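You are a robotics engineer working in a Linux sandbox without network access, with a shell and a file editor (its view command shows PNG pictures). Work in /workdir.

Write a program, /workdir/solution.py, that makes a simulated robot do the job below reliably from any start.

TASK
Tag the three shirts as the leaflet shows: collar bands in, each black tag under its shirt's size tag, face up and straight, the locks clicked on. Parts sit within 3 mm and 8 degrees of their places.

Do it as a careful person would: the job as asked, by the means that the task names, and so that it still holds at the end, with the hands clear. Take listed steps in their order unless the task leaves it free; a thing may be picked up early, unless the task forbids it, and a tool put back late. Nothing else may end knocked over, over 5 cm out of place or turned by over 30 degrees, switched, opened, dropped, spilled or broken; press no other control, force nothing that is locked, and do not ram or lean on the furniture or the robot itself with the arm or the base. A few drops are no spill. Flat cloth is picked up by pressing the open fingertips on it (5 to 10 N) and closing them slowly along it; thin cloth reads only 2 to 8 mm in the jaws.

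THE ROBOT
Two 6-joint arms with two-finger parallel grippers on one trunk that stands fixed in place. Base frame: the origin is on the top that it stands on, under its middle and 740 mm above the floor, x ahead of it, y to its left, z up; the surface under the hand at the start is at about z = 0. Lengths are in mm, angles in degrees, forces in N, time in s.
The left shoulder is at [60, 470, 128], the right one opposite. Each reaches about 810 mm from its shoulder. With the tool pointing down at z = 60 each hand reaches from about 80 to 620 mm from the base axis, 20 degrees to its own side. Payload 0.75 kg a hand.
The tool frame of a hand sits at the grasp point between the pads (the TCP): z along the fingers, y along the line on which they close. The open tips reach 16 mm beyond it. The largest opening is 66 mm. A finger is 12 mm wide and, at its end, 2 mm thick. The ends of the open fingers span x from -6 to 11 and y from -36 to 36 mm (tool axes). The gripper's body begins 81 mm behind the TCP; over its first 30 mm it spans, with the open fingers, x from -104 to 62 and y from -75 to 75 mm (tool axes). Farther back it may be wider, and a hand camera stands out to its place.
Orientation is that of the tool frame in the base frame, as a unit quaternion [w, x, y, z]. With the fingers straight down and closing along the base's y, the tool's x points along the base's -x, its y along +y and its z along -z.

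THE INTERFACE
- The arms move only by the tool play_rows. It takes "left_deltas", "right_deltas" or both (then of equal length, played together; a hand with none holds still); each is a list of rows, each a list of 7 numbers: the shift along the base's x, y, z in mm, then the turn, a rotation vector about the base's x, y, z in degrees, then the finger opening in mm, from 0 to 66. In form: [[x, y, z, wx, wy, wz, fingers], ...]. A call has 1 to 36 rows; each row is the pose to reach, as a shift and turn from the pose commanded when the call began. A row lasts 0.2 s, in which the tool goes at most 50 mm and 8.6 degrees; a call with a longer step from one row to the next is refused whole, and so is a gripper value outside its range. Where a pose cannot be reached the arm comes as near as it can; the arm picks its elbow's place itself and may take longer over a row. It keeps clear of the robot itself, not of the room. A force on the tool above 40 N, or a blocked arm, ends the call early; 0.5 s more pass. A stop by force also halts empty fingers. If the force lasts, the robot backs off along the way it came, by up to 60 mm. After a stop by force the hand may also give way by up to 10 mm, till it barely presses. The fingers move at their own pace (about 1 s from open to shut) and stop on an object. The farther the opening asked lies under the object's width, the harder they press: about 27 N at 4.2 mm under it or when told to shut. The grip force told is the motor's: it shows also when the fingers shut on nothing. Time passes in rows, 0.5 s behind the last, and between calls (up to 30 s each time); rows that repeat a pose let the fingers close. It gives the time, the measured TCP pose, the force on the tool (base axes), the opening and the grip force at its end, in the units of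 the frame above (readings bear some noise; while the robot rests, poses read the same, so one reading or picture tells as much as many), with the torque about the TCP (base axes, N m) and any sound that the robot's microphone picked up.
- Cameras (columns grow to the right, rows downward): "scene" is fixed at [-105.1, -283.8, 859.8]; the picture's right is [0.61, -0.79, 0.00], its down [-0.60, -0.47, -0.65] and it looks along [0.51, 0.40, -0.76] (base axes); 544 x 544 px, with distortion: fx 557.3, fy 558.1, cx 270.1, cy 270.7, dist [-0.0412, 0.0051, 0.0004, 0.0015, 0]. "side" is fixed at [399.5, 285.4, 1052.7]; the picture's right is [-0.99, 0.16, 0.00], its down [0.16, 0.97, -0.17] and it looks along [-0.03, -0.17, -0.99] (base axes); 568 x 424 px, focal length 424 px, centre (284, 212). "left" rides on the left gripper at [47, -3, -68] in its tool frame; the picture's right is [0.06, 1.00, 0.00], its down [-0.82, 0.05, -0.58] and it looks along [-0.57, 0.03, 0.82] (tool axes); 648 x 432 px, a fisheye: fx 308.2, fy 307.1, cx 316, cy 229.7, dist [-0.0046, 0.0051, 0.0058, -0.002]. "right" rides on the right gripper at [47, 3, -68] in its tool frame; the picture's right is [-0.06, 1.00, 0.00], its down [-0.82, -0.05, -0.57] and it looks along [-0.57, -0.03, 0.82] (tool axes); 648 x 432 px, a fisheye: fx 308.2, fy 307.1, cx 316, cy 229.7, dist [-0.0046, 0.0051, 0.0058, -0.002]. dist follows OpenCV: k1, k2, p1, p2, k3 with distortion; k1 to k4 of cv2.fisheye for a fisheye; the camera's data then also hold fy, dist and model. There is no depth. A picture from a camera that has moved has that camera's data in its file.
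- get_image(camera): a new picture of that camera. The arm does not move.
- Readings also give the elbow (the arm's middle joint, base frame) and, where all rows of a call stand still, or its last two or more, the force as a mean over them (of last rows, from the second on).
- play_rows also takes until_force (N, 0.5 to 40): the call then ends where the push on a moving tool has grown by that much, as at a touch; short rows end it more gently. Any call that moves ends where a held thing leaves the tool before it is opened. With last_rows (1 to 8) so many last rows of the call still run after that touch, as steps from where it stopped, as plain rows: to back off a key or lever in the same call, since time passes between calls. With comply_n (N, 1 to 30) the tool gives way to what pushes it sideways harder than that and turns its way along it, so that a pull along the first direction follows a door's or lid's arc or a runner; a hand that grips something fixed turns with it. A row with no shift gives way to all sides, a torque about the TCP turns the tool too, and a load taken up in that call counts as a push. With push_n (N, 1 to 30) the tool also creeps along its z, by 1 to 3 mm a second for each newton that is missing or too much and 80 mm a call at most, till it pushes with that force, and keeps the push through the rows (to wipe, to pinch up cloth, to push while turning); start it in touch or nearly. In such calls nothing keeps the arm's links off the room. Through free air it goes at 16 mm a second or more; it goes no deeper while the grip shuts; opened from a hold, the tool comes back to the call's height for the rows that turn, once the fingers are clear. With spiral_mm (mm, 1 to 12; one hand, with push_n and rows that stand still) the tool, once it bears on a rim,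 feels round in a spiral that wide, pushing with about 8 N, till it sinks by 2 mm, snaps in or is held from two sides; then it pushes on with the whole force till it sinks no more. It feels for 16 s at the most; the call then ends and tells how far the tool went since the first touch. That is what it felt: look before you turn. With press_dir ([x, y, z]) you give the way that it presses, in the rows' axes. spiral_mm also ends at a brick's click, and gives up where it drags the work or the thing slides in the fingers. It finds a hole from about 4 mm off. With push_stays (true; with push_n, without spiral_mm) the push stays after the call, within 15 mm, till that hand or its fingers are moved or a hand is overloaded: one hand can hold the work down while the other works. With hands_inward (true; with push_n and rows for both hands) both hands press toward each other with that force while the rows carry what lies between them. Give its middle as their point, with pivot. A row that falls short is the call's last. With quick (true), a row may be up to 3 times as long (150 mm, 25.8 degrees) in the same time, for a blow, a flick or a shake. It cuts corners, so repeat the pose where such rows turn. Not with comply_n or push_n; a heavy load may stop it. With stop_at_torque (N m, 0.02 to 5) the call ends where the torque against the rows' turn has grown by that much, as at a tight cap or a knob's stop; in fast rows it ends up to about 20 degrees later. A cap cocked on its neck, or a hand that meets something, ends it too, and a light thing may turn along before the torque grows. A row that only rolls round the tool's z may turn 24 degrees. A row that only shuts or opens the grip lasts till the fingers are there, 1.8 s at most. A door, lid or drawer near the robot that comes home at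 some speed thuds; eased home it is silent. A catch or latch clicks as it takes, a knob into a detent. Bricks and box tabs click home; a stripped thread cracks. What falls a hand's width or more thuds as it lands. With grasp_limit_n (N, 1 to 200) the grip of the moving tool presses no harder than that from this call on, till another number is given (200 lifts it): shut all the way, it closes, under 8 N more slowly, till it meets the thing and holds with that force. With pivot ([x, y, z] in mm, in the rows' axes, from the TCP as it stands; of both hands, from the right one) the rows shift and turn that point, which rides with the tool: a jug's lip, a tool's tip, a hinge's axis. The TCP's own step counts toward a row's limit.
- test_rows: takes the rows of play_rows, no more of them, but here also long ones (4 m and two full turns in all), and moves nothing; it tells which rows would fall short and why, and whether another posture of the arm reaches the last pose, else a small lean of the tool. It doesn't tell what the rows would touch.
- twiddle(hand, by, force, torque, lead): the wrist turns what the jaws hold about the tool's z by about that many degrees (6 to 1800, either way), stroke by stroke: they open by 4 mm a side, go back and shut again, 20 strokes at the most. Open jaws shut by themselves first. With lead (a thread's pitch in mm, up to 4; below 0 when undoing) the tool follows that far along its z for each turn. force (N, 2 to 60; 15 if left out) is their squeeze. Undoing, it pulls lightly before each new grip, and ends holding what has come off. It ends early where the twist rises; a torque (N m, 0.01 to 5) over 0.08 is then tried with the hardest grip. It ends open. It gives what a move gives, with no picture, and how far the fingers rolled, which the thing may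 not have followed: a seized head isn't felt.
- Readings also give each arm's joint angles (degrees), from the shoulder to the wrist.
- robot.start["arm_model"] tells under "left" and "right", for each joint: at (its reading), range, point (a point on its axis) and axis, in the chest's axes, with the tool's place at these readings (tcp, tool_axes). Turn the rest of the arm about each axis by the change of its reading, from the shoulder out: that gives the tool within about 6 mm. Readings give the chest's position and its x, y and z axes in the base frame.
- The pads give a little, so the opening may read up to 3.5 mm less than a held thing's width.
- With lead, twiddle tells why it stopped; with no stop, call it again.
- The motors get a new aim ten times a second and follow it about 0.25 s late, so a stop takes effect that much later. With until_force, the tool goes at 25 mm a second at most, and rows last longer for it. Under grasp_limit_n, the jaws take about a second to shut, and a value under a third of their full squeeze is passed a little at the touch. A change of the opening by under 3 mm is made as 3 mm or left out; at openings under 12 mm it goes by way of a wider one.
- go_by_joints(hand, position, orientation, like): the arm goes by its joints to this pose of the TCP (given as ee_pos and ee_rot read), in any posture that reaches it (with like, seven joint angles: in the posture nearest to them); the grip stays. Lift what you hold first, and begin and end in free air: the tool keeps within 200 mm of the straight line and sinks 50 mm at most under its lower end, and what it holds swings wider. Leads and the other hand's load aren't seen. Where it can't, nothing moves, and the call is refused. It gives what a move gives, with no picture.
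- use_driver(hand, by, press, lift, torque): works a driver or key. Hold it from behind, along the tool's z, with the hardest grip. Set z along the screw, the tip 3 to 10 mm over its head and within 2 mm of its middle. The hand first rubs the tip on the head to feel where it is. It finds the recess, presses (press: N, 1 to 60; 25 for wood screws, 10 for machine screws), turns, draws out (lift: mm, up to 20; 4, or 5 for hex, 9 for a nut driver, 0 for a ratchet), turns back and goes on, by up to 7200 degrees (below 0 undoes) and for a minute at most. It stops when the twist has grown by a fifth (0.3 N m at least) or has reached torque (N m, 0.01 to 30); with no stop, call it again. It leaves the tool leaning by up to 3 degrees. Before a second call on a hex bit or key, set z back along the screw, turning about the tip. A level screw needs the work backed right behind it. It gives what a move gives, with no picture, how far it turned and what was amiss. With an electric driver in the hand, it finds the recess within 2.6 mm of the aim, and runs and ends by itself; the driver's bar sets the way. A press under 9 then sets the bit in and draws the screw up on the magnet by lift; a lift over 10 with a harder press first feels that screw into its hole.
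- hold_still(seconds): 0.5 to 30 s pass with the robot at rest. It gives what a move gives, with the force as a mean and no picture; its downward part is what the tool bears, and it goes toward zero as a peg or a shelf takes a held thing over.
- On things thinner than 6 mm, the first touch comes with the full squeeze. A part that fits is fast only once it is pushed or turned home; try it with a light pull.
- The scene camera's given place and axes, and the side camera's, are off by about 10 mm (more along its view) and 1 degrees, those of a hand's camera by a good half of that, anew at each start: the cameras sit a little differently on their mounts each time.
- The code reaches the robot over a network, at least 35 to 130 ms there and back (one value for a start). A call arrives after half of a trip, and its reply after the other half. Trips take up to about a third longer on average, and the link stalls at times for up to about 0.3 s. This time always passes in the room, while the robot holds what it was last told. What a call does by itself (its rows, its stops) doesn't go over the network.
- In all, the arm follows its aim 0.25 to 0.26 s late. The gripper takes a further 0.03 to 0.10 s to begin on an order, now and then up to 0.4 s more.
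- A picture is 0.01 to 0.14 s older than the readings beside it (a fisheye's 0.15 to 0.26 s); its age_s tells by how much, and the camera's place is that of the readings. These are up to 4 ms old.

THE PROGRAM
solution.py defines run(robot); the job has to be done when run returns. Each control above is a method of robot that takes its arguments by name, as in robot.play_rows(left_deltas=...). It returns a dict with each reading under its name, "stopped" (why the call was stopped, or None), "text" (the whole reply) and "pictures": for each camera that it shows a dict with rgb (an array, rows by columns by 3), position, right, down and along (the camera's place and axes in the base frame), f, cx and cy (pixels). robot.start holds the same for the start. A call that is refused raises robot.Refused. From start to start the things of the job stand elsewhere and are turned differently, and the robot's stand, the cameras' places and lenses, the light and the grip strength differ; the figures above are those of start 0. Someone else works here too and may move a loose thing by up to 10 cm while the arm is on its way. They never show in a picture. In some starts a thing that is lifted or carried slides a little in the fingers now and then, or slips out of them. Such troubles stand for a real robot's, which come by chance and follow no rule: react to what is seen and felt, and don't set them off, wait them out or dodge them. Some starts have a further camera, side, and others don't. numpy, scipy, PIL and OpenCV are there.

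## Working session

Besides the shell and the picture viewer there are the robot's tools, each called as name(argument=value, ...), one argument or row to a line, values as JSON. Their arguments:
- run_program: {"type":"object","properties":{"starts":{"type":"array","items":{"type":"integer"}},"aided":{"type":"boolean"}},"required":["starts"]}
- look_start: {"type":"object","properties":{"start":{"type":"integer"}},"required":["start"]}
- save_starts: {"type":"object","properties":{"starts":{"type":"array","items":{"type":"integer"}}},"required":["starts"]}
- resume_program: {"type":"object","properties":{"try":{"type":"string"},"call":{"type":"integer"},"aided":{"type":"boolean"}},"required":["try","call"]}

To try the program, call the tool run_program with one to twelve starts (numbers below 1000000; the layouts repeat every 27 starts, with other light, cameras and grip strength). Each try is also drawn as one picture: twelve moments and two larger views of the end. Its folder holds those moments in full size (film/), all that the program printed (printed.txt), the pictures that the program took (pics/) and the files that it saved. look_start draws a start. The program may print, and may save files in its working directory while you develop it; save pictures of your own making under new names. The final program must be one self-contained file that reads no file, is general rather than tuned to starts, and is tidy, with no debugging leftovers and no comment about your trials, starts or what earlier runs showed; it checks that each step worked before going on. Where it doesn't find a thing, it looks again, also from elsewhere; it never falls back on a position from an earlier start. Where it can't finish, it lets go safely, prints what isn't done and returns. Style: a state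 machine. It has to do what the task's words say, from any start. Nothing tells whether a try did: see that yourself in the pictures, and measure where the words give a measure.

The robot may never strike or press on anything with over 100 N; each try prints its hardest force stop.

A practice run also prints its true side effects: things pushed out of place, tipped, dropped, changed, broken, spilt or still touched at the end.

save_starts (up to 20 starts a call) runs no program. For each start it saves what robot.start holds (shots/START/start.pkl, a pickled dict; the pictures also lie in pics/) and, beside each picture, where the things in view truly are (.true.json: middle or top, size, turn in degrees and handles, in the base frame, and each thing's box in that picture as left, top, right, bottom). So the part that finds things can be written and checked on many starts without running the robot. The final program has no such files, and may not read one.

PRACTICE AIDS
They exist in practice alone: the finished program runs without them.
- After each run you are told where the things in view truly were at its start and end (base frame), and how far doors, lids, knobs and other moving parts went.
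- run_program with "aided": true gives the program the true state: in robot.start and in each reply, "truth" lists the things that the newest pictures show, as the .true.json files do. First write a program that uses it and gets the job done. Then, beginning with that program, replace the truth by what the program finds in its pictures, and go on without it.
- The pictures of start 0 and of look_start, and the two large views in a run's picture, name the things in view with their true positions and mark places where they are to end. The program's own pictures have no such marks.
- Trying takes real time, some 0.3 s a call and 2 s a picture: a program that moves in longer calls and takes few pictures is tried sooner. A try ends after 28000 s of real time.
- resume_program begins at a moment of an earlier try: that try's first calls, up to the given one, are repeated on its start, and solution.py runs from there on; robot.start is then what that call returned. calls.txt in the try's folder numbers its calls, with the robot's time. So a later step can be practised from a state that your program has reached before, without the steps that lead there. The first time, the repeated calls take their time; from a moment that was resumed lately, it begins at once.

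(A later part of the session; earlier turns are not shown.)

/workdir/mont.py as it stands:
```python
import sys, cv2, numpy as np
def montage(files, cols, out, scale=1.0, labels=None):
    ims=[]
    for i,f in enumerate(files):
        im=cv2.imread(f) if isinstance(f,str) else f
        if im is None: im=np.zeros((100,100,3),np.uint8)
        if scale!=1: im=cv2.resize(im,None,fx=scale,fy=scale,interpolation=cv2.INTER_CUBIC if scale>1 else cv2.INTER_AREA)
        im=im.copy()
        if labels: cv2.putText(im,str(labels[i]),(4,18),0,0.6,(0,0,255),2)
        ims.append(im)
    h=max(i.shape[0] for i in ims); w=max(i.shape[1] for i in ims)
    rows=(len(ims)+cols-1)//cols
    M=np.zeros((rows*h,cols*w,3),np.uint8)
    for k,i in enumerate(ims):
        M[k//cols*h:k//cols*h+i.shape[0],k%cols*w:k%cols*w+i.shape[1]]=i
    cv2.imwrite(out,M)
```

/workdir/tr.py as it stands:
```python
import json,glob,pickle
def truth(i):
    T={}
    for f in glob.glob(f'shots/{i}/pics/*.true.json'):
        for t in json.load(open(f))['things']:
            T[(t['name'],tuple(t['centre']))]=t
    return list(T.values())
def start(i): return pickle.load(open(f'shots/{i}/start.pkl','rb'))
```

View /workdir/v/a.png

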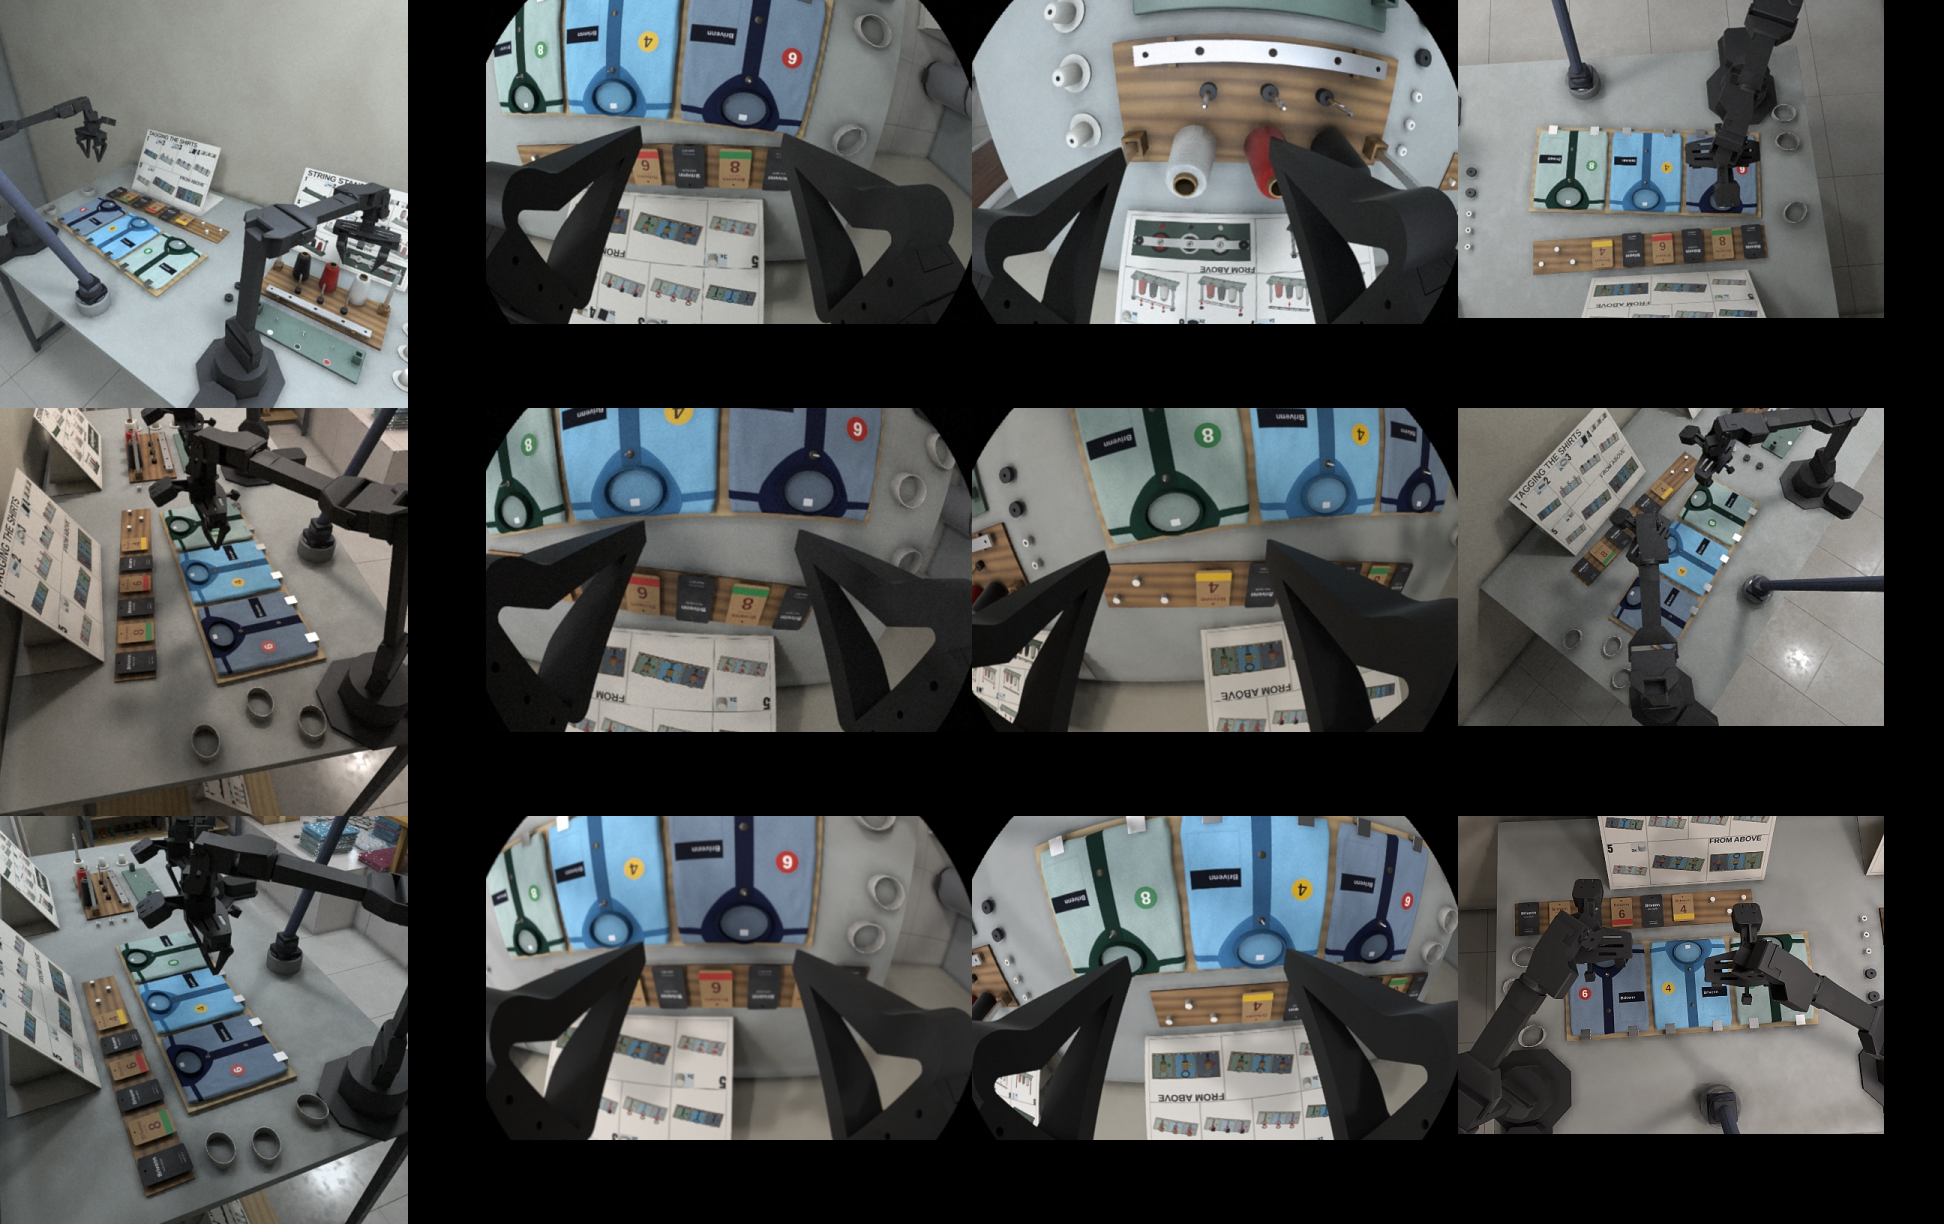

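look_start(
  start=6,
)

```text
time_s: 0.0
left_ee_pos: [377.7, 180.5, 214.4]
left_ee_rot: [-0.005, 0.0, 1.0, 0.005]
left_contact_force: [-0.1, 0.0, -0.4]
left_torque: [-0.03, 0.04, -0.02]
left_finger_gap: 66.0
left_grip_force: 0.0
left_joint angles: [42.4, 14.6, 0.0, 73.3, 0.0, 93.0, 42.3]
left_elbow: [157.8, 379.9, 403.1]
right_ee_pos: [340.1, -98.5, 214.6]
right_ee_rot: [-0.004, -0.002, 1.0, -0.005]
right_contact_force: [-0.1, 0.3, -0.5]
right_torque: [0.04, -0.01, 0.01]
right_finger_gap: 66.0
right_grip_force: 0.0
right_joint angles: [53.0, 22.5, 0.0, 61.4, 0.0, 96.9, 52.8]
right_elbow: [162.1, -333.8, 382.0]
chest position: [0.1, -0.0, 128.1]
chest axes: [[1.0, 0.0004, 0.0], [-0.0004, 1.0, 0.0], [0.0, 0.0, 1.0]]
pictures: runs/003_start6/pics/000_scene.png, runs/003_start6/pics/000_right.png, runs/003_start6/pics/000_left.png, runs/003_start6/pics/000_side.png
```

```bash
cd /workdir; python3 -c "
from tr import *
for i in range(40):
    s=start(i)
    print(i,s['left_ee_pos'],s['left_ee_rot'],s['right_ee_pos'],s['right_ee_rot'],s['chest position'], s['arm_model']['left']['point'][1], s['arm_model']['right']['point'][1], s['pictures']['left']['rgb'].shape, s['pictures']['left']['f'],s['pictures']['right']['f'])
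from mont import *
montage([f'runs/003_start6/pics/000_{c}.png' for c in ('scene','left','right','side')],2,'v/a.png',1.4)
"; ls runs/*
```

```text
0 [374.0, 187.8, 215.8] [-0.004, -0.001, 1.0, 0.004] [320.1, -152.8, 253.0] [-0.003, -0.001, 1.0, -0.004] [-0.2, -0.1, 128.1] [60.0, 470.0, 0.0] [60.0, -470.0, 0.0] (432, 648, 3) 308.2 308.2
1 [309.3, 173.3, 254.6] [-0.004, 0.0, 1.0, 0.004] [344.8, -80.6, 214.3] [-0.003, -0.001, 1.0, -0.006] [-0.1, 0.2, 128.0] [60.0, 470.0, 0.0] [60.0, -470.0, 0.0] (432, 648, 3) 308.2 308.2
2 [310.7, 171.2, 254.9] [-0.005, 0.0, 1.0, 0.005] [325.6, -138.2, 215.4] [-0.004, 0.0, 1.0, -0.005] [0.1, -0.1, 128.0] [60.0, 470.0, 0.0] [60.0, -470.0, 0.0] (432, 648, 3) 308.2 308.2
3 [324.9, 142.1, 215.9] [-0.003, 0.0, 1.0, 0.004] [324.8, -142.2, 246.2] [-0.004, -0.001, 1.0, -0.006] [0.1, -0.0, 128.0] [60.0, 470.0, 0.0] [60.0, -470.0, 0.0] (432, 648, 3) 308.2 308.2
4 [359.2, 214.2, 216.1] [-0.004, 0.0, 1.0, 0.004] [339.3, -101.6, 214.8] [-0.004, 0.0, 1.0, -0.006] [0.2, 0.0, 127.8] [60.0, 470.0, 0.0] [60.0, -470.0, 0.0] (432, 648, 3) 308.2 308.2
5 [366.3, 202.7, 215.3] [-0.005, 0.0, 1.0, 0.004] [332.5, -120.5, 215.5] [-0.004, -0.001, 1.0, -0.004] [-0.0, -0.0, 127.9] [60.0, 470.0, 0.0] [60.0, -470.0, 0.0] (432, 648, 3) 308.2 308.2
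6 [377.7, 180.5, 214.4] [-0.005, 0.0, 1.0, 0.005] [340.1, -98.5, 214.6] [-0.004, -0.002, 1.0, -0.005] [0.1, -0.0, 128.1] [60.0, 470.0, 0.0] [60.0, -470.0, 0.0] (432, 648, 3) 308.2 308.2
7 [359.2, 214.3, 215.6] [-0.005, 0.0, 1.0, 0.003] [336.0, -111.6, 235.2] [-0.003, 0.0, 1.0, -0.004] [0.1, 0.0, 128.0] [60.0, 470.0, 0.0] [60.0, -470.0, 0.0] (432, 648, 3) 308.2 308.2
8 [351.2, 228.2, 216.0] [-0.004, 0.0, 1.0, 0.004] [335.3, -114.3, 215.4] [-0.004, -0.001, 1.0, -0.005] [-0.2, 0.0, 127.9] [60.0, 470.0, 0.0] [60.0, -470.0, 0.0] (432, 648, 3) 308.2 308.2
9 [299.5, 190.8, 268.4] [-0.003, -0.001, 1.0, 0.004] [270.2, -106.5, 267.0] [-0.003, -0.001, 1.0, -0.006] [-0.0, -0.1, 128.0] [60.0, 470.0, 0.0] [60.0, -470.0, 0.0] (432, 648, 3) 308.2 308.2
10 [376.8, 182.2, 214.9] [-0.004, 0.0, 1.0, 0.004] [333.2, -119.4, 214.9] [-0.004, 0.0, 1.0, -0.006] [0.1, -0.0, 128.0] [60.0, 470.0, 0.0] [60.0, -470.0, 0.0] (432, 648, 3) 308.2 308.2
11 [327.2, 136.5, 256.4] [-0.003, 0.0, 1.0, 0.005] [317.8, -156.6, 215.4] [-0.003, -0.002, 1.0, -0.004] [-0.0, 0.1, 128.0] [60.0, 470.0, 0.0] [60.0, -470.0, 0.0] (432, 648, 3) 308.2 308.2
12 [336.1, 249.2, 269.8] [-0.004, 0.0, 1.0, 0.003] [288.9, -29.1, 257.1] [-0.004, 0.0, 1.0, -0.008] [-0.0, -0.0, 128.2] [60.0, 470.0, 0.0] [60.0, -470.0, 0.0] (432, 648, 3) 308.2 308.2
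13 [332.5, 338.2, 285.9] [-0.004, 0.0, 1.0, 0.003] [390.3, -623.1, 202.6] [-0.017, -0.001, 1.0, 0.008] [-0.1, 0.1, 127.9] [60.0, 470.0, 0.0] [60.0, -470.0, 0.0] (432, 648, 3) 308.2 308.2
14 [368.7, 198.8, 215.0] [-0.005, 0.0, 1.0, 0.005] [343.5, -87.7, 243.9] [-0.005, -0.002, 1.0, -0.005] [-0.1, 0.2, 128.1] [60.0, 470.0, 0.0] [60.0, -470.0, 0.0] (432, 648, 3) 308.2 308.2
15 [309.8, 173.0, 279.8] [-0.003, 0.0, 1.0, 0.004] [317.6, -157.3, 241.8] [-0.002, 0.0, 1.0, -0.004] [0.2, -0.1, 127.9] [60.0, 470.0, 0.0] [60.0, -470.0, 0.0] (432, 648, 3) 308.2 308.2
16 [362.4, 209.4, 215.6] [-0.004, 0.0, 1.0, 0.004] [335.2, -114.7, 214.4] [-0.005, 0.0, 1.0, -0.006] [-0.1, 0.1, 128.0] [60.0, 470.0, 0.0] [60.0, -470.0, 0.0] (432, 648, 3) 308.2 308.2
17 [325.7, 139.9, 215.5] [-0.004, 0.0, 1.0, 0.005] [322.9, -144.9, 215.4] [-0.002, 0.0, 1.0, -0.004] [-0.2, 0.1, 127.9] [60.0, 470.0, 0.0] [60.0, -470.0, 0.0] (432, 648, 3) 308.2 308.2
18 [364.5, 204.8, 215.0] [-0.005, 0.0, 1.0, 0.004] [342.4, -92.0, 245.6] [-0.004, -0.001, 1.0, -0.006] [-0.1, 0.2, 128.0] [60.0, 470.0, 0.0] [60.0, -470.0, 0.0] (432, 648, 3) 308.2 308.2
19 [374.7, 187.5, 215.8] [-0.004, -0.001, 1.0, 0.004] [346.7, -71.1, 214.3] [-0.004, 0.0, 1.0, -0.007] [-0.1, -0.1, 128.0] [60.0, 470.0, 0.0] [60.0, -470.0, 0.0] (432, 648, 3) 308.2 308.2
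20 [391.5, 311.9, 257.7] [-0.004, 0.001, 1.0, 0.003] [282.3, -63.5, 214.5] [-0.004, 0.0, 1.0, -0.007] [-0.0, 0.0, 128.0] [60.0, 470.0, 0.0] [60.0, -470.0, 0.0] (432, 648, 3) 308.2 308.2
21 [321.8, 148.5, 256.4] [-0.004, 0.0, 1.0, 0.006] [341.4, -93.2, 213.9] [-0.004, 0.0, 1.0, -0.006] [-0.1, 0.1, 127.9] [60.0, 470.0, 0.0] [60.0, -470.0, 0.0] (432, 648, 3) 308.2 308.2
22 [325.0, 142.0, 270.5] [-0.003, -0.001, 1.0, 0.005] [326.8, -137.3, 237.5] [-0.004, -0.001, 1.0, -0.006] [-0.0, 0.0, 128.0] [60.0, 470.0, 0.0] [60.0, -470.0, 0.0] (432, 648, 3) 308.2 308.2
23 [277.3, 221.3, 299.2] [-0.003, 0.0, 1.0, 0.003] [352.5, -37.2, 213.9] [-0.003, 0.0, 1.0, -0.006] [-0.0, -0.1, 128.1] [60.0, 470.0, 0.0] [60.0, -470.0, 0.0] (432, 648, 3) 308.2 308.2
24 [328.2, 133.0, 215.1] [-0.004, 0.0, 1.0, 0.005] [322.1, -147.5, 246.4] [-0.003, -0.001, 1.0, -0.005] [0.1, -0.2, 128.0] [60.0, 470.0, 0.0] [60.0, -470.0, 0.0] (432, 648, 3) 308.2 308.2
25 [349.4, 230.2, 237.3] [-0.004, 0.0, 1.0, 0.003] [344.8, -80.1, 214.6] [-0.004, -0.001, 1.0, -0.005] [0.0, 0.1, 128.2] [60.0, 470.0, 0.0] [60.0, -470.0, 0.0] (432, 648, 3) 308.2 308.2
26 [311.3, 169.3, 244.8] [-0.003, 0.0, 1.0, 0.004] [343.3, -87.7, 238.3] [-0.003, -0.002, 1.0, -0.004] [-0.1, -0.1, 127.9] [60.0, 470.0, 0.0] [60.0, -470.0, 0.0] (432, 648, 3) 308.2 308.2
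27 [300.3, 188.1, 258.5] [-0.004, 0.0, 1.0, 0.005] [339.7, -99.4, 214.7] [-0.004, -0.001, 1.0, -0.006] [0.0, 0.0, 128.2] [60.0, 470.0, 0.0] [60.0, -470.0, 0.0] (432, 648, 3) 308.2 308.2
28 [311.2, 169.8, 276.6] [-0.003, 0.0, 1.0, 0.004] [334.9, -115.3, 214.8] [-0.003, -0.002, 1.0, -0.006] [0.0, -0.0, 128.0] [60.0, 470.0, 0.0] [60.0, -470.0, 0.0] (432, 648, 3) 308.2 308.2
29 [325.1, 141.6, 215.4] [-0.004, 0.0, 1.0, 0.005] [337.4, -106.7, 214.8] [-0.004, -0.001, 1.0, -0.005] [0.1, -0.1, 127.9] [60.0, 470.0, 0.0] [60.0, -470.0, 0.0] (432, 648, 3) 308.2 308.2
30 [337.2, 108.9, 215.5] [-0.003, 0.0, 1.0, 0.005] [323.4, -143.8, 214.7] [-0.004, 0.0, 1.0, -0.006] [0.0, 0.1, 128.0] [60.0, 470.0, 0.0] [60.0, -470.0, 0.0] (432, 648, 3) 308.2 308.2
31 [329.6, 130.0, 215.7] [-0.004, 0.0, 1.0, 0.004] [337.6, -107.9, 215.2] [-0.004, 0.0, 1.0, -0.005] [0.1, 0.0, 128.1] [60.0, 470.0, 0.0] [60.0, -470.0, 0.0] (432, 648, 3) 308.2 308.2
32 [309.7, 173.1, 247.6] [-0.003, 0.0, 1.0, 0.005] [326.7, -135.8, 215.4] [-0.004, 0.0, 1.0, -0.004] [-0.1, -0.0, 127.8] [60.0, 470.0, 0.0] [60.0, -470.0, 0.0] (432, 648, 3) 308.2 308.2
33 [294.8, 197.2, 284.3] [-0.004, 0.0, 1.0, 0.005] [348.3, -692.2, 202.5] [-0.015, 0.0, 1.0, 0.01] [-0.1, -0.1, 128.1] [60.0, 470.0, 0.0] [60.0, -470.0, 0.0] (432, 648, 3) 308.2 308.2
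34 [378.0, 178.5, 214.7] [-0.005, 0.0, 1.0, 0.004] [331.5, -124.2, 253.2] [-0.004, -0.001, 1.0, -0.004] [0.1, 0.2, 128.2] [60.0, 470.0, 0.0] [60.0, -470.0, 0.0] (432, 648, 3) 308.2 308.2
35 [359.3, 215.1, 215.8] [-0.004, 0.0, 1.0, 0.004] [275.7, -90.8, 265.3] [-0.004, -0.001, 1.0, -0.006] [-0.1, 0.2, 128.1] [60.0, 470.0, 0.0] [60.0, -470.0, 0.0] (432, 648, 3) 308.2 308.2
36 [304.1, 183.6, 282.9] [-0.003, -0.001, 1.0, 0.005] [343.3, -87.5, 213.4] [-0.005, -0.001, 1.0, -0.007] [-0.1, 0.0, 128.1] [60.0, 470.0, 0.0] [60.0, -470.0, 0.0] (432, 648, 3) 308.2 308.2
37 [367.1, 200.5, 215.6] [-0.004, 0.0, 1.0, 0.004] [341.6, -93.3, 214.4] [-0.004, -0.001, 1.0, -0.006] [-0.0, -0.1, 128.3] [60.0, 470.0, 0.0] [60.0, -470.0, 0.0] (432, 648, 3) 308.2 308.2
38 [334.6, 118.5, 256.0] [-0.004, 0.0, 1.0, 0.006] [335.4, -113.1, 214.5] [-0.004, -0.001, 1.0, -0.006] [0.0, -0.0, 128.1] [60.0, 470.0, 0.0] [60.0, -470.0, 0.0] (432, 648, 3) 308.2 308.2
39 [293.5, 198.7, 274.4] [-0.004, 0.0, 1.0, 0.003] [287.2, -42.9, 262.0] [-0.005, 0.0, 1.0, -0.008] [0.1, -0.2, 128.0] [60.0, 470.0, 0.0] [60.0, -470.0, 0.0] (432, 648, 3) 308.2 308.2
pics
```

View /workdir/v/a.png

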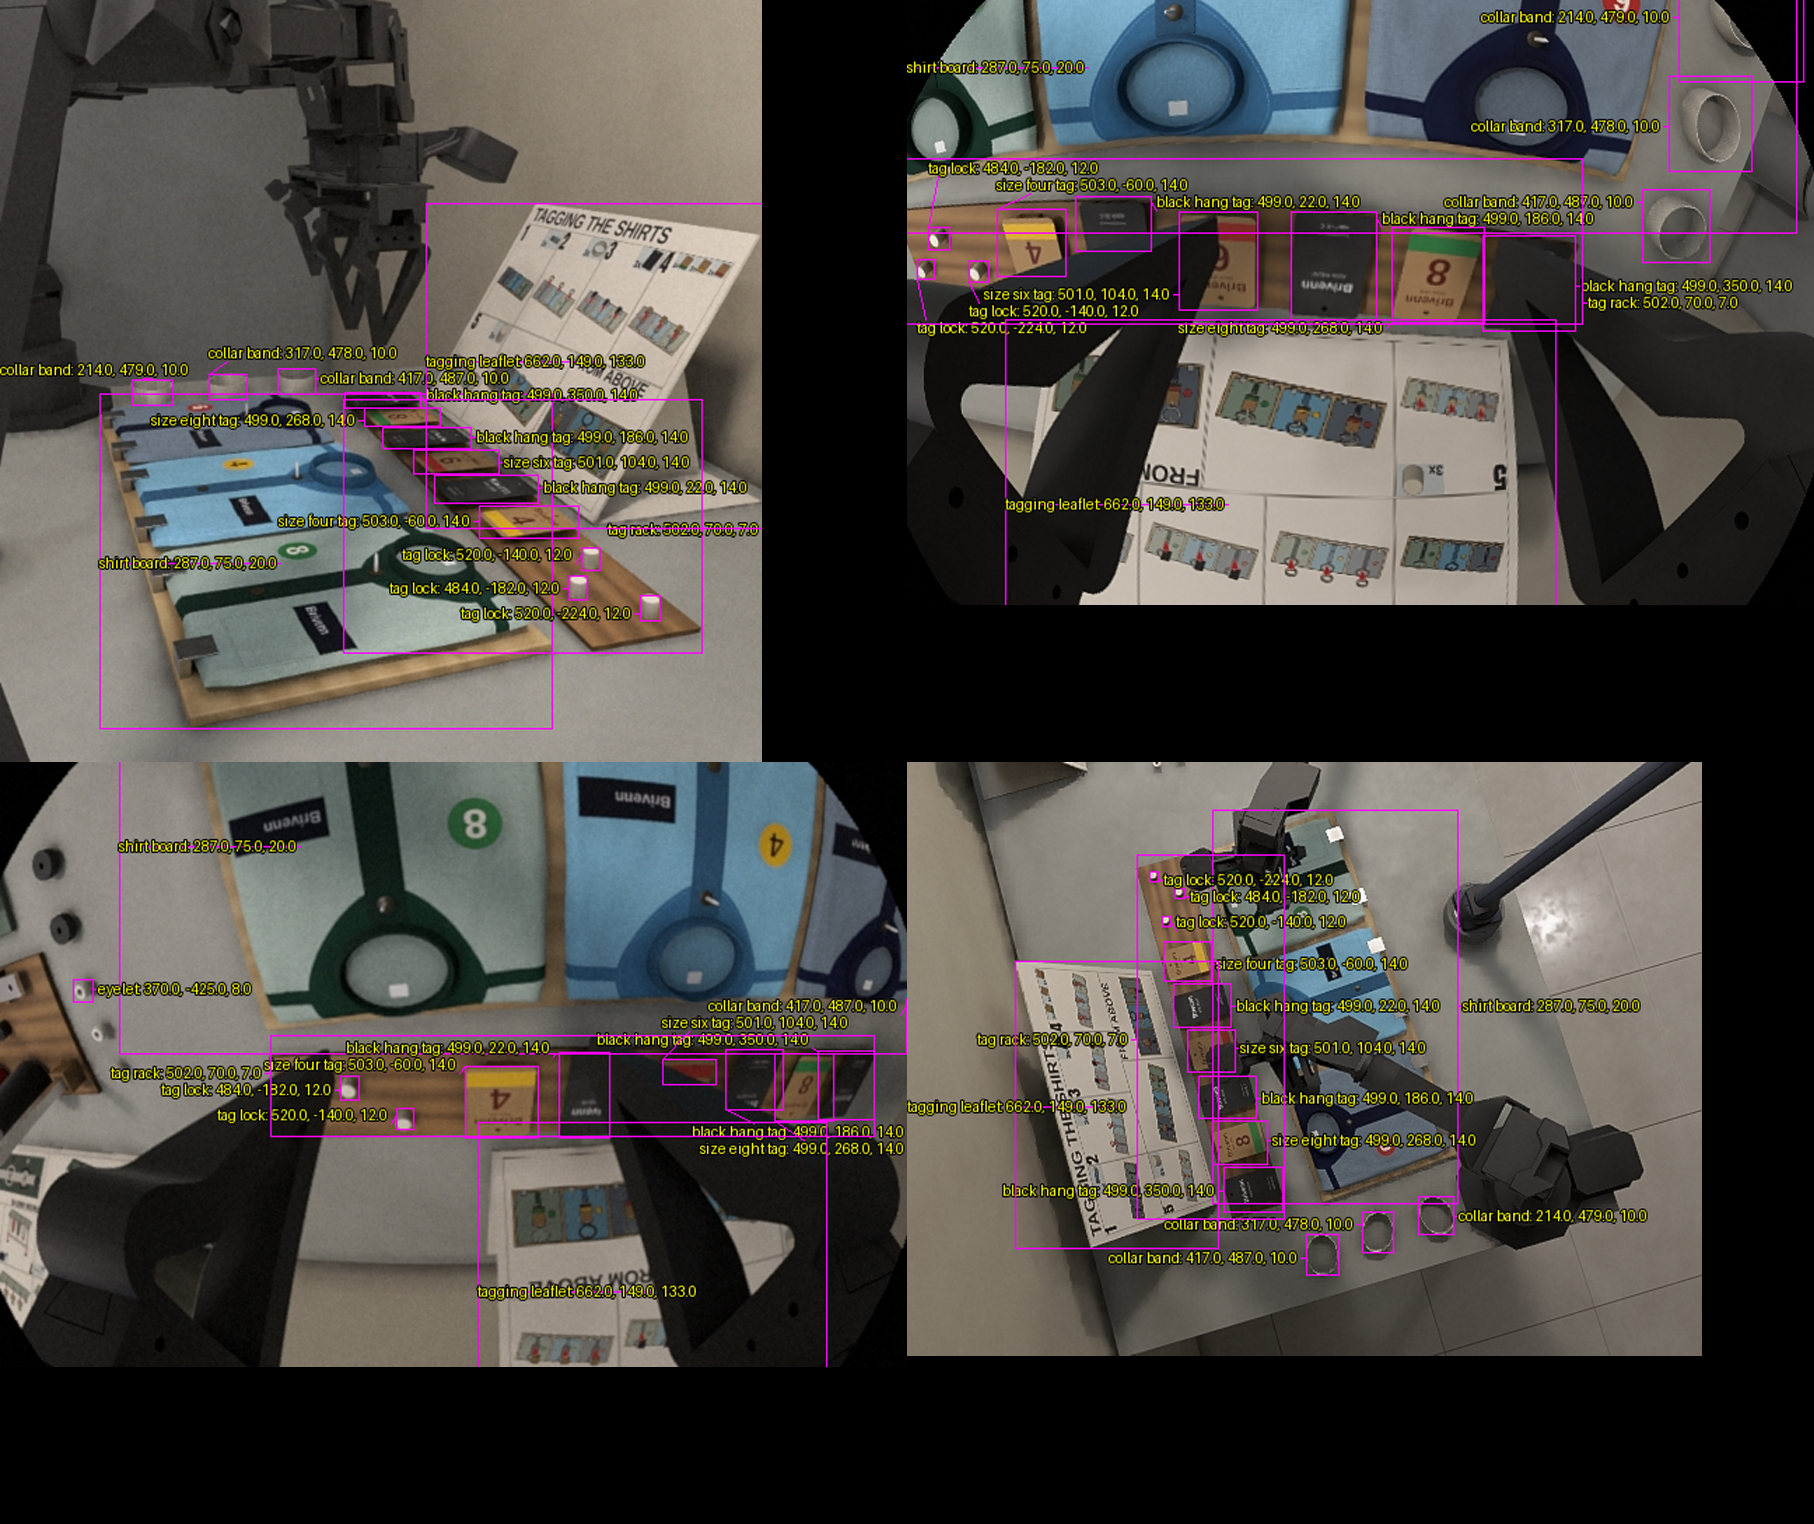

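```bash
cd /workdir; cat > lib0.py <<'E'
import math, pickle
import numpy as np, cv2
from scipy.spatial.transform import Rotation as Rot
DOWN=np.diag([-1.,1.,-1.])
def rot(v): return Rot.from_rotvec(np.radians(np.asarray(v,float))).as_matrix()
def rv(R): return np.degrees(Rot.from_matrix(R).as_rotvec())
def q2R(q): return Rot.from_quat([q[1],q[2],q[3],q[0]]).as_matrix()
def ori(yaw=0,pitch=0,roll=0):
    # pitch>0: fingers point forward (+x)
    return rot([0,0,yaw])@rot([0,-pitch,0])@rot([roll,0,0])@DOWN
LOG=[]
class Arm:
    def __init__(s,robot,name):
        s.robot=robot; s.name=name; s.take(robot.start); s.cp=s.p.copy(); s.cR=s.R.copy(); s.grip=s.gap
    def take(s,r):
        n=s.name; s.last=r
        s.p=np.array(r[n+'_ee_pos'],float); s.R=q2R(r[n+'_ee_rot']); s.gap=r[n+'_finger_gap']; s.F=np.array(r[n+'_contact_force']); s.gf=r[n+'_grip_force']
    def rows(s,p,R,grip,step=40,turn=8,hold=0):
        d=np.asarray(p,float)-s.cp; w=rv(R@s.cR.T)
        n=max(1,math.ceil(max(np.linalg.norm(d)/step,np.linalg.norm(w)/turn)))
        n=min(n,36-hold)
        return [[*(d*k/n),*(w*k/n),grip] for k in range(1,n+1)]+[[*d,*w,grip]]*hold
    def move(s,p=None,R=None,grip=None,step=40,turn=8,hold=0,quiet=False,**kw):
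        p=s.cp if p is None else np.asarray(p,float); R=s.cR if R is None else R
        grip=s.grip if grip is None else grip
        rows=[[float(x) for x in r] for r in s.rows(p,R,grip,step,turn,hold)]
        r=s.robot.play_rows(**{s.name+'_deltas':rows},**kw)
        s.take(r); s.grip=grip
        if r['stopped']: s.cp=s.p.copy(); s.cR=s.R.copy()
        else: s.cp=p.copy(); s.cR=R.copy()
        if not quiet: print(s.name,'t',r['time_s'],'to',np.round(p,1),'err',np.round(s.p-p,1),'rerr',np.round(rv(s.R@R.T),1),'F',s.F,'gap',s.gap,'gf',s.gf,r['stopped'] or '',list(r.get('pictures',{})))
        return r
    def look(s,tag='',cam=None):
        r=s.robot.get_image(camera=cam or s.name); s.take(r)
        LOG.append((tag,r)); return r
def save():
    pickle.dump(LOG,open('log.pkl','wb'))
E
cat > e1.py <<'E'
def run(robot):
    L=Arm(robot,'left'); Rr=Arm(robot,'right')
    Rr.move([300,-300,250],ori())
    r=L.move([470,200,260],ori(0,25),hold=2); print(r['text']); print(r.keys()); L.look('leaf1')
    L.move([540,200,270],ori(0,25),hold=2); L.look('leaf2')
    L.move([540,80,270],ori(0,25),hold=2); L.look('leaf3')
    L.move([500,80,160],ori(0,25),hold=2); L.look('leaf4')
    L.move([500,220,160],ori(0,25),hold=2); L.look('leaf5')
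    L.move([400,280,90],ori(0,0),hold=2); L.look('collar')
    L.move([345,280,70],ori(0,0),hold=2); L.look('pin')
    L.move([500,268,70],ori(0,0),hold=2); L.look('tag')
    L.move([490,350,60],ori(0,0),hold=2); L.look('tag')
    L.move([440,400,100],ori(-60,0),hold=2)
    L.move([480,400,45],ori(-90,30),hold=2); L.look('tagside')
    L.move([417,487,100],ori(0,0),hold=2)
    L.move([417,487,55],ori(0,0),hold=2); L.look('band')
    L.move([317,400,200],ori(0,0),hold=2)
    Rr.move([484,-182,60],ori(0,0),hold=2); Rr.look('lock')
    Rr.move([484,-182,60],ori(0,0),grip=15,hold=4); Rr.look('lock')
    Rr.move([484,-182,60],ori(0,0),grip=0,hold=4); Rr.look('lock')
    save()
E
cat lib0.py e1.py > solution.py
```

```text
(no output)
```

run_program(
  starts=[6],
  aided=true,
)

```text
start 6: the program crashed; ended at 4 s after 3 calls; force stops 0; side effects: none; picture: runs/004_start6/film.png
truly, at the start (base frame, mm): shirt board middle [287.0, 75.0, 20.0], turned -87.0 degrees; collar band middle [214.0, 479.0, 10.0], turned -73.0 degrees; black hang tag middle [499.0, 350.0, 14.0], turned -90.0 degrees; size six tag middle [501.0, 104.0, 14.0], turned -90.0 degrees; collar band middle [317.0, 478.0, 10.0], turned -115.0 degrees; black hang tag middle [499.0, 186.0, 14.0], turned -90.0 degrees; size four tag middle [503.0, -60.0, 14.0], turned -90.0 degrees; collar band middle [417.0, 487.0, 10.0], turned -103.0 degrees; black hang tag middle [499.0, 22.0, 14.0], turned -90.0 degrees; size eight tag middle [499.0, 268.0, 14.0], turned -90.0 degrees; tag lock middle [520.0, -140.0, 12.0], turned 90.0 degrees; tag lock middle [484.0, -182.0, 12.0], turned 90.0 degrees; tag lock middle [520.0, -224.0, 12.0], turned 90.0 degrees; tag rack middle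 [502.0, 70.0, 7.0], turned -90.0 degrees; tagging leaflet middle [662.0, 149.0, 133.0], turned -89.0 degrees; eyelet middle [370.0, -425.0, 8.0], turned 90.0 degrees
truly, at the end (base frame, mm): shirt board middle [287.0, 75.0, 20.0], turned -87.0 degrees; collar band middle [214.0, 479.0, 10.0], turned -73.0 degrees; black hang tag middle [499.0, 350.0, 14.0], turned -90.0 degrees; size six tag middle [501.0, 104.0, 14.0], turned -90.0 degrees; collar band middle [317.0, 478.0, 10.0], turned -115.0 degrees; black hang tag middle [499.0, 186.0, 14.0], turned -90.0 degrees; size four tag middle [503.0, -60.0, 14.0], turned -90.0 degrees; collar band middle [417.0, 487.0, 10.0], turned -103.0 degrees; black hang tag middle [499.0, 22.0, 14.0], turned -90.0 degrees; size eight tag middle [499.0, 268.0, 14.0], turned -90.0 degrees; tag lock middle [520.0, -140.0, 12.0], turned 90.0 degrees; tag lock middle [484.0, -182.0, 12.0], turned 90.0 degrees; tag lock middle [520.0, -224.0, 12.0], turned 90.0 degrees; tagging leaflet middle [662.0, 149.0, 133.0], turned -89.0 degrees; tag rack middle [502.0, 70.0, 7.0], turned -90.0 degrees; thumb nut middle [310.0, -425.0, 7.0], turned 90.0 degrees
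right t 1.8 to [ 300. -300.  250.] err [2.3 3.2 3.1] rerr [ 0.3  0.1 -0.1] F [8.4 6.2 3.5] gap 66.0 gf 0.1  []
left t 3.6 to [470. 200. 260.] err [  0.   -3.9 -13. ] rerr [ 1.1  1.9 -0.3] F [-3.1  1.4 -7.3] gap 66.0 gf 0.1  []
time_s: 3.6
left_ee_pos: [470.0, 196.1, 247.0]
left_ee_rot: [0.2, 0.005, 0.98, 0.009]
left_contact_force: [-3.1, 1.4, -7.3]
left_mean force: [-2.49, 1.57, -6.74]
left_torque: [0.13, 0.31, 0.04]
left_finger_gap: 66.0
left_grip_force: 0.1
left_joint angles: [39.9, 14.7, 0.0, 70.1, -15.7, 78.2, 40.2]
left_elbow: [163.0, 384.0, 403.0]
right_ee_pos: [301.9, -297.9, 253.0]
right_ee_rot: [-0.002, 0.001, 1.0, 0.003]
right_contact_force: [9.0, 7.2, 4.2]
right_mean force: [8.59, 7.16, 3.78]
right_torque: [0.14, -0.31, -0.04]
right_finger_gap: 66.0
right_grip_force: 0.1
right_joint angles: [35.2, -11.7, 0.0, 98.1, 0.4, 93.7, 35.3]
right_elbow: [58.2, -470.9, 434.0]
left joints allow a turn about the tool's z of: [210.0, -130.0]
chest position: [0.1, -0.0, 128.1]
chest axes: [[1.0, 0.0, 0.0], [0.0, 1.0, 0.0], [0.0, 0.0, 1.0]]
dict_keys(['stopped', 'text', 'time_s', 'left_ee_pos', 'left_ee_rot', 'left_contact_force', 'left_mean force', 'left_torque', 'left_finger_gap', 'left_grip_force', 'left_joint angles', 'left_elbow', 'right_ee_pos', 'right_ee_rot', 'right_contact_force', 'right_mean force', 'right_torque', 'right_finger_gap', 'right_grip_force', 'right_joint angles', 'right_elbow', "left joints allow a turn about the tool's z of", 'chest position', 'chest axes', 'truth', 'pictures'])
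Traceback (most recent call last):
  File "solution.py", line 41, in run
    r=L.move([470,200,260],ori(0,25),hold=2); print(r['text']); print(r.keys()); L.look('leaf1')
                                                                                 ~~~~~~^^^^^^^^^
  File "solution.py", line 34, in look
    r=s.robot.get_image(camera=cam or s.name); s.take(r)
                                               ~~~~~~^^^
  File "solution.py", line 17, in take
    s.p=np.array(r[n+'_ee_pos'],float); s.R=q2R(r[n+'_ee_rot']); s.gap=r[n+'_finger_gap']; s.F=np.array(r[n+'_contact_force']); s.gf=r[n+'_grip_force']
                 ~^^^^^^^^^^^^^
KeyError: 'left_ee_pos'
```

```bash
cd /workdir; python3 - <<'E'
s=open('lib0.py').read()
s=s.replace("r=s.robot.get_image(camera=cam or s.name); s.take(r)\n        LOG.append((tag,r)); return r","r=s.robot.get_image(camera=cam or s.name); r['pose']=(s.p.copy(),s.R.copy(),s.gap)\n        LOG.append((tag,r)); return r")
open('lib0.py','w').write(s)
s=open('e1.py').read()
s=s.replace("print(r['text']); print(r.keys()); L.look('leaf1')","r=L.look('leaf1'); print(r.keys(), r['text'], r['truth'][:2] if isinstance(r['truth'],list) else r['truth'])")
open('e1.py','w').write(s)
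E
cat lib0.py e1.py > solution.py
```

```text
(no output)
```

run_program(
  starts=[6],
  aided=true,
)

```text
start 6: the program ran to its end; ended at 36 s after 32 calls; force stops 0; side effects: none; picture: runs/005_start6/film.png
truly, at the start (base frame, mm): shirt board middle [287.0, 75.0, 20.0], turned -87.0 degrees; collar band middle [214.0, 479.0, 10.0], turned -73.0 degrees; black hang tag middle [499.0, 350.0, 14.0], turned -90.0 degrees; size six tag middle [501.0, 104.0, 14.0], turned -90.0 degrees; collar band middle [317.0, 478.0, 10.0], turned -115.0 degrees; black hang tag middle [499.0, 186.0, 14.0], turned -90.0 degrees; size four tag middle [503.0, -60.0, 14.0], turned -90.0 degrees; collar band middle [417.0, 487.0, 10.0], turned -103.0 degrees; black hang tag middle [499.0, 22.0, 14.0], turned -90.0 degrees; size eight tag middle [499.0, 268.0, 14.0], turned -90.0 degrees; tag lock middle [520.0, -140.0, 12.0], turned 90.0 degrees; tag lock middle [484.0, -182.0, 12.0], turned 90.0 degrees; tag lock middle [520.0, -224.0, 12.0], turned 90.0 degrees; tag rack middle [502.0, 70.0, 7.0], turned -90.0 degrees; tagging leaflet middle [662.0, 149.0, 133.0], turned -89.0 degrees; eyelet middle [370.0, -425.0, 8.0], turned 90.0 degrees
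truly, at the end (base frame, mm): shirt board middle [287.0, 75.0, 20.0], turned -87.0 degrees; collar band middle [214.0, 479.0, 10.0], turned -73.0 degrees; black hang tag middle [499.0, 350.0, 14.0], turned -90.0 degrees; size six tag middle [501.0, 104.0, 14.0], turned -90.0 degrees; collar band middle [317.0, 478.0, 10.0], turned -115.0 degrees; black hang tag middle [499.0, 186.0, 14.0], turned -90.0 degrees; size four tag middle [503.0, -60.0, 14.0], turned -90.0 degrees; collar band middle [417.0, 487.0, 10.0], turned -103.0 degrees; black hang tag middle [499.0, 22.0, 14.0], turned -90.0 degrees; size eight tag middle [499.0, 268.0, 14.0], turned -90.0 degrees; tag lock middle [520.0, -140.0, 12.0], turned 90.0 degrees; tag lock middle [484.0, -182.0, 12.0], turned 90.0 degrees; tag lock middle [520.0, -224.0, 12.0], turned 90.0 degrees; eyelet middle [460.0, -425.0, 8.0], turned 90.0 degrees; eyelet middle [415.0, -425.0, 8.0], turned 90.0 degrees; tag rack middle [502.0, 70.0, 7.0], turned -90.0 degrees
right t 1.8 to [ 300. -300.  250.] err [2.2 3.1 3.1] rerr [ 0.3  0.1 -0.1] F [8.3 6.2 3.5] gap 66.0 gf 0.1  []
left t 3.6 to [470. 200. 260.] err [  0.5  -5.  -14.1] rerr [ 1.   1.7 -0.2] F [ 0.  -1.6 -5.3] gap 66.0 gf 0.1  []
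dict_keys(['stopped', 'text', 'taken', 'truth', 'pictures', 'pose']) taken [{'name': 'shirt board', 'centre': [287.0, 75.0, 20.0], 'size': [650.0, 250.0, 39.0], 'yaw': -87.0, 'tilt': 0, 'foot_top_z': [0.0, 39.0]}, {'name': 'collar band', 'centre': [214.0, 479.0, 10.0], 'size': [67.0, 52.0, 20.0], 'yaw': -73.0, 'tilt': 0, 'foot_top_z': [0.0, 20.0]}]
left t 5.1 to [540. 200. 270.] err [ 0.6 -4.1 -0.7] rerr [-0.1  0.  -0.4] F [-20.5  12.7 -12.6] gap 66.0 gf 0.0  []
left t 6.3 to [540.  80. 270.] err [ 1.2 62.8 -4.1] rerr [-0.1  0.2 -0.5] F [-10.8  10.1  -6.6] gap 66.0 gf 0.0  []
left t 8.2 to [500.  80. 160.] err [  0.3  62.7 -16.4] rerr [ 1.   1.3 -0.2] F [ 16.7 -13.9   2.2] gap 66.0 gf 0.0  []
left t 10.1 to [500. 220. 160.] err [-2.4 62.3 -8.5] rerr [ 0.4  1.1 -0.3] F [14.3 -8.3  1.9] gap 66.0 gf 0.0  []
left t 12.1 to [400. 280.  90.] err [-1.3 63.  -1.9] rerr [-0.3  0.6  0.2] F [12.3 -6.1 -2.3] gap 66.0 gf 0.1  []
left t 13.5 to [345. 280.  70.] err [-0.9 66.3  2.3] rerr [-0.2  0.7  0.1] F [11.9 -4.   0.1] gap 66.0 gf 0.0  []
left t 15.4 to [500. 268.  70.] err [-3.8 64.1  2. ] rerr [-0.5  0.1  0.2] F [-16.5   4.1  -2.7] gap 66.0 gf 0.1  []
left t 17.1 to [490. 350.  60.] err [-3.2 64.4 -7. ] rerr [-0.5  1.5  0.2] F [15.9 -1.9 -1.6] gap 66.0 gf 0.2  []
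left t 19.8 to [440. 400. 100.] err [-0.2 64.2 -2.8] rerr [-1.1  2.  -0. ] F [13.7 -1.4 -1.2] gap 66.0 gf 0.0  []
left t 22.1 to [480. 400.  45.] err [-5.2 65.3  5. ] rerr [-0.6  1.7 -0.3] F [-13.4  -4.   -0.3] gap 66.0 gf 0.2  []
left t 25.6 to [417. 487. 100.] err [-3.3 64.7 -8.1] rerr [-1.5  1.4 -0.2] F [-2.1 -0.2 -7.6] gap 66.0 gf 0.1  []
left t 27.0 to [417. 487.  55.] err [ 1.1 64.9  8.5] rerr [-0.9 -0.6 -0.1] F [-1.2 -1.8  2.9] gap 66.0 gf 0.0  []
left t 29.1 to [317. 400. 200.] err [-0.5 65.1 -0.7] rerr [-1.   1.1 -0.1] F [ 0.2  0.8 -7.9] gap 66.0 gf 0.0  []
right t 31.7 to [ 484. -182.   60.] err [-4.3 -1.9  3.4] rerr [ 0.3  0.1 -0.1] F [-12.5  -8.5  -0.2] gap 66.0 gf 0.0  []
right t 34.0 to [ 484. -182.   60.] err [-4.1 -1.9  3.5] rerr [ 0.5  0.2 -0.2] F [-14.   -8.5  -0.1] gap 15.0 gf 0.0  []
right t 35.9 to [ 484. -182.   60.] err [-3.5 -2.5  3.4] rerr [ 0.3  0.1 -0.2] F [-7.7 -5.1  0.3] gap 0.0 gf 24.2  []
```

```bash
cd /workdir; ls runs/005_start6 runs/005_start6/pics | head -60; cat runs/005_start6/calls.txt | head -12; python3 -c "
from mont import *
import glob
f=sorted(glob.glob('runs/005_start6/pics/*.png'))
f=[x for x in f if '000_' not in x]
ims=[cv2.rotate(cv2.imread(x),cv2.ROTATE_180) for x in f]
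montage(ims[:4],2,'v/a.png',1.5)
"
```

```text
runs/005_start6:
calls.txt
film
film.png
log.pkl
pics
printed.txt
solution.py

runs/005_start6/pics:
000_left.json
000_left.png
000_right.json
000_right.png
000_scene.json
000_scene.png
000_side.json
000_side.png
003_left.json
003_left.png
006_left.json
006_left.png
008_left.json
008_left.png
010_left.json
010_left.png
013_left.json
013_left.png
015_left.json
015_left.png
017_left.json
017_left.png
020_left.json
020_left.png
022_left.json
022_left.png
026_left.json
026_left.png
029_left.json
029_left.png
033_right.json
033_right.png
035_right.json
035_right.png
038_right.json
038_right.png
1 1.8 s play_rows
2 3.6 s play_rows
3 3.7 s get_image
4 5.1 s play_rows
5 5.2 s get_image
6 6.3 s play_rows
7 6.4 s get_image
8 8.2 s play_rows
9 8.3 s get_image
10 10.1 s play_rows
11 10.2 s get_image
12 12.1 s play_rows
```

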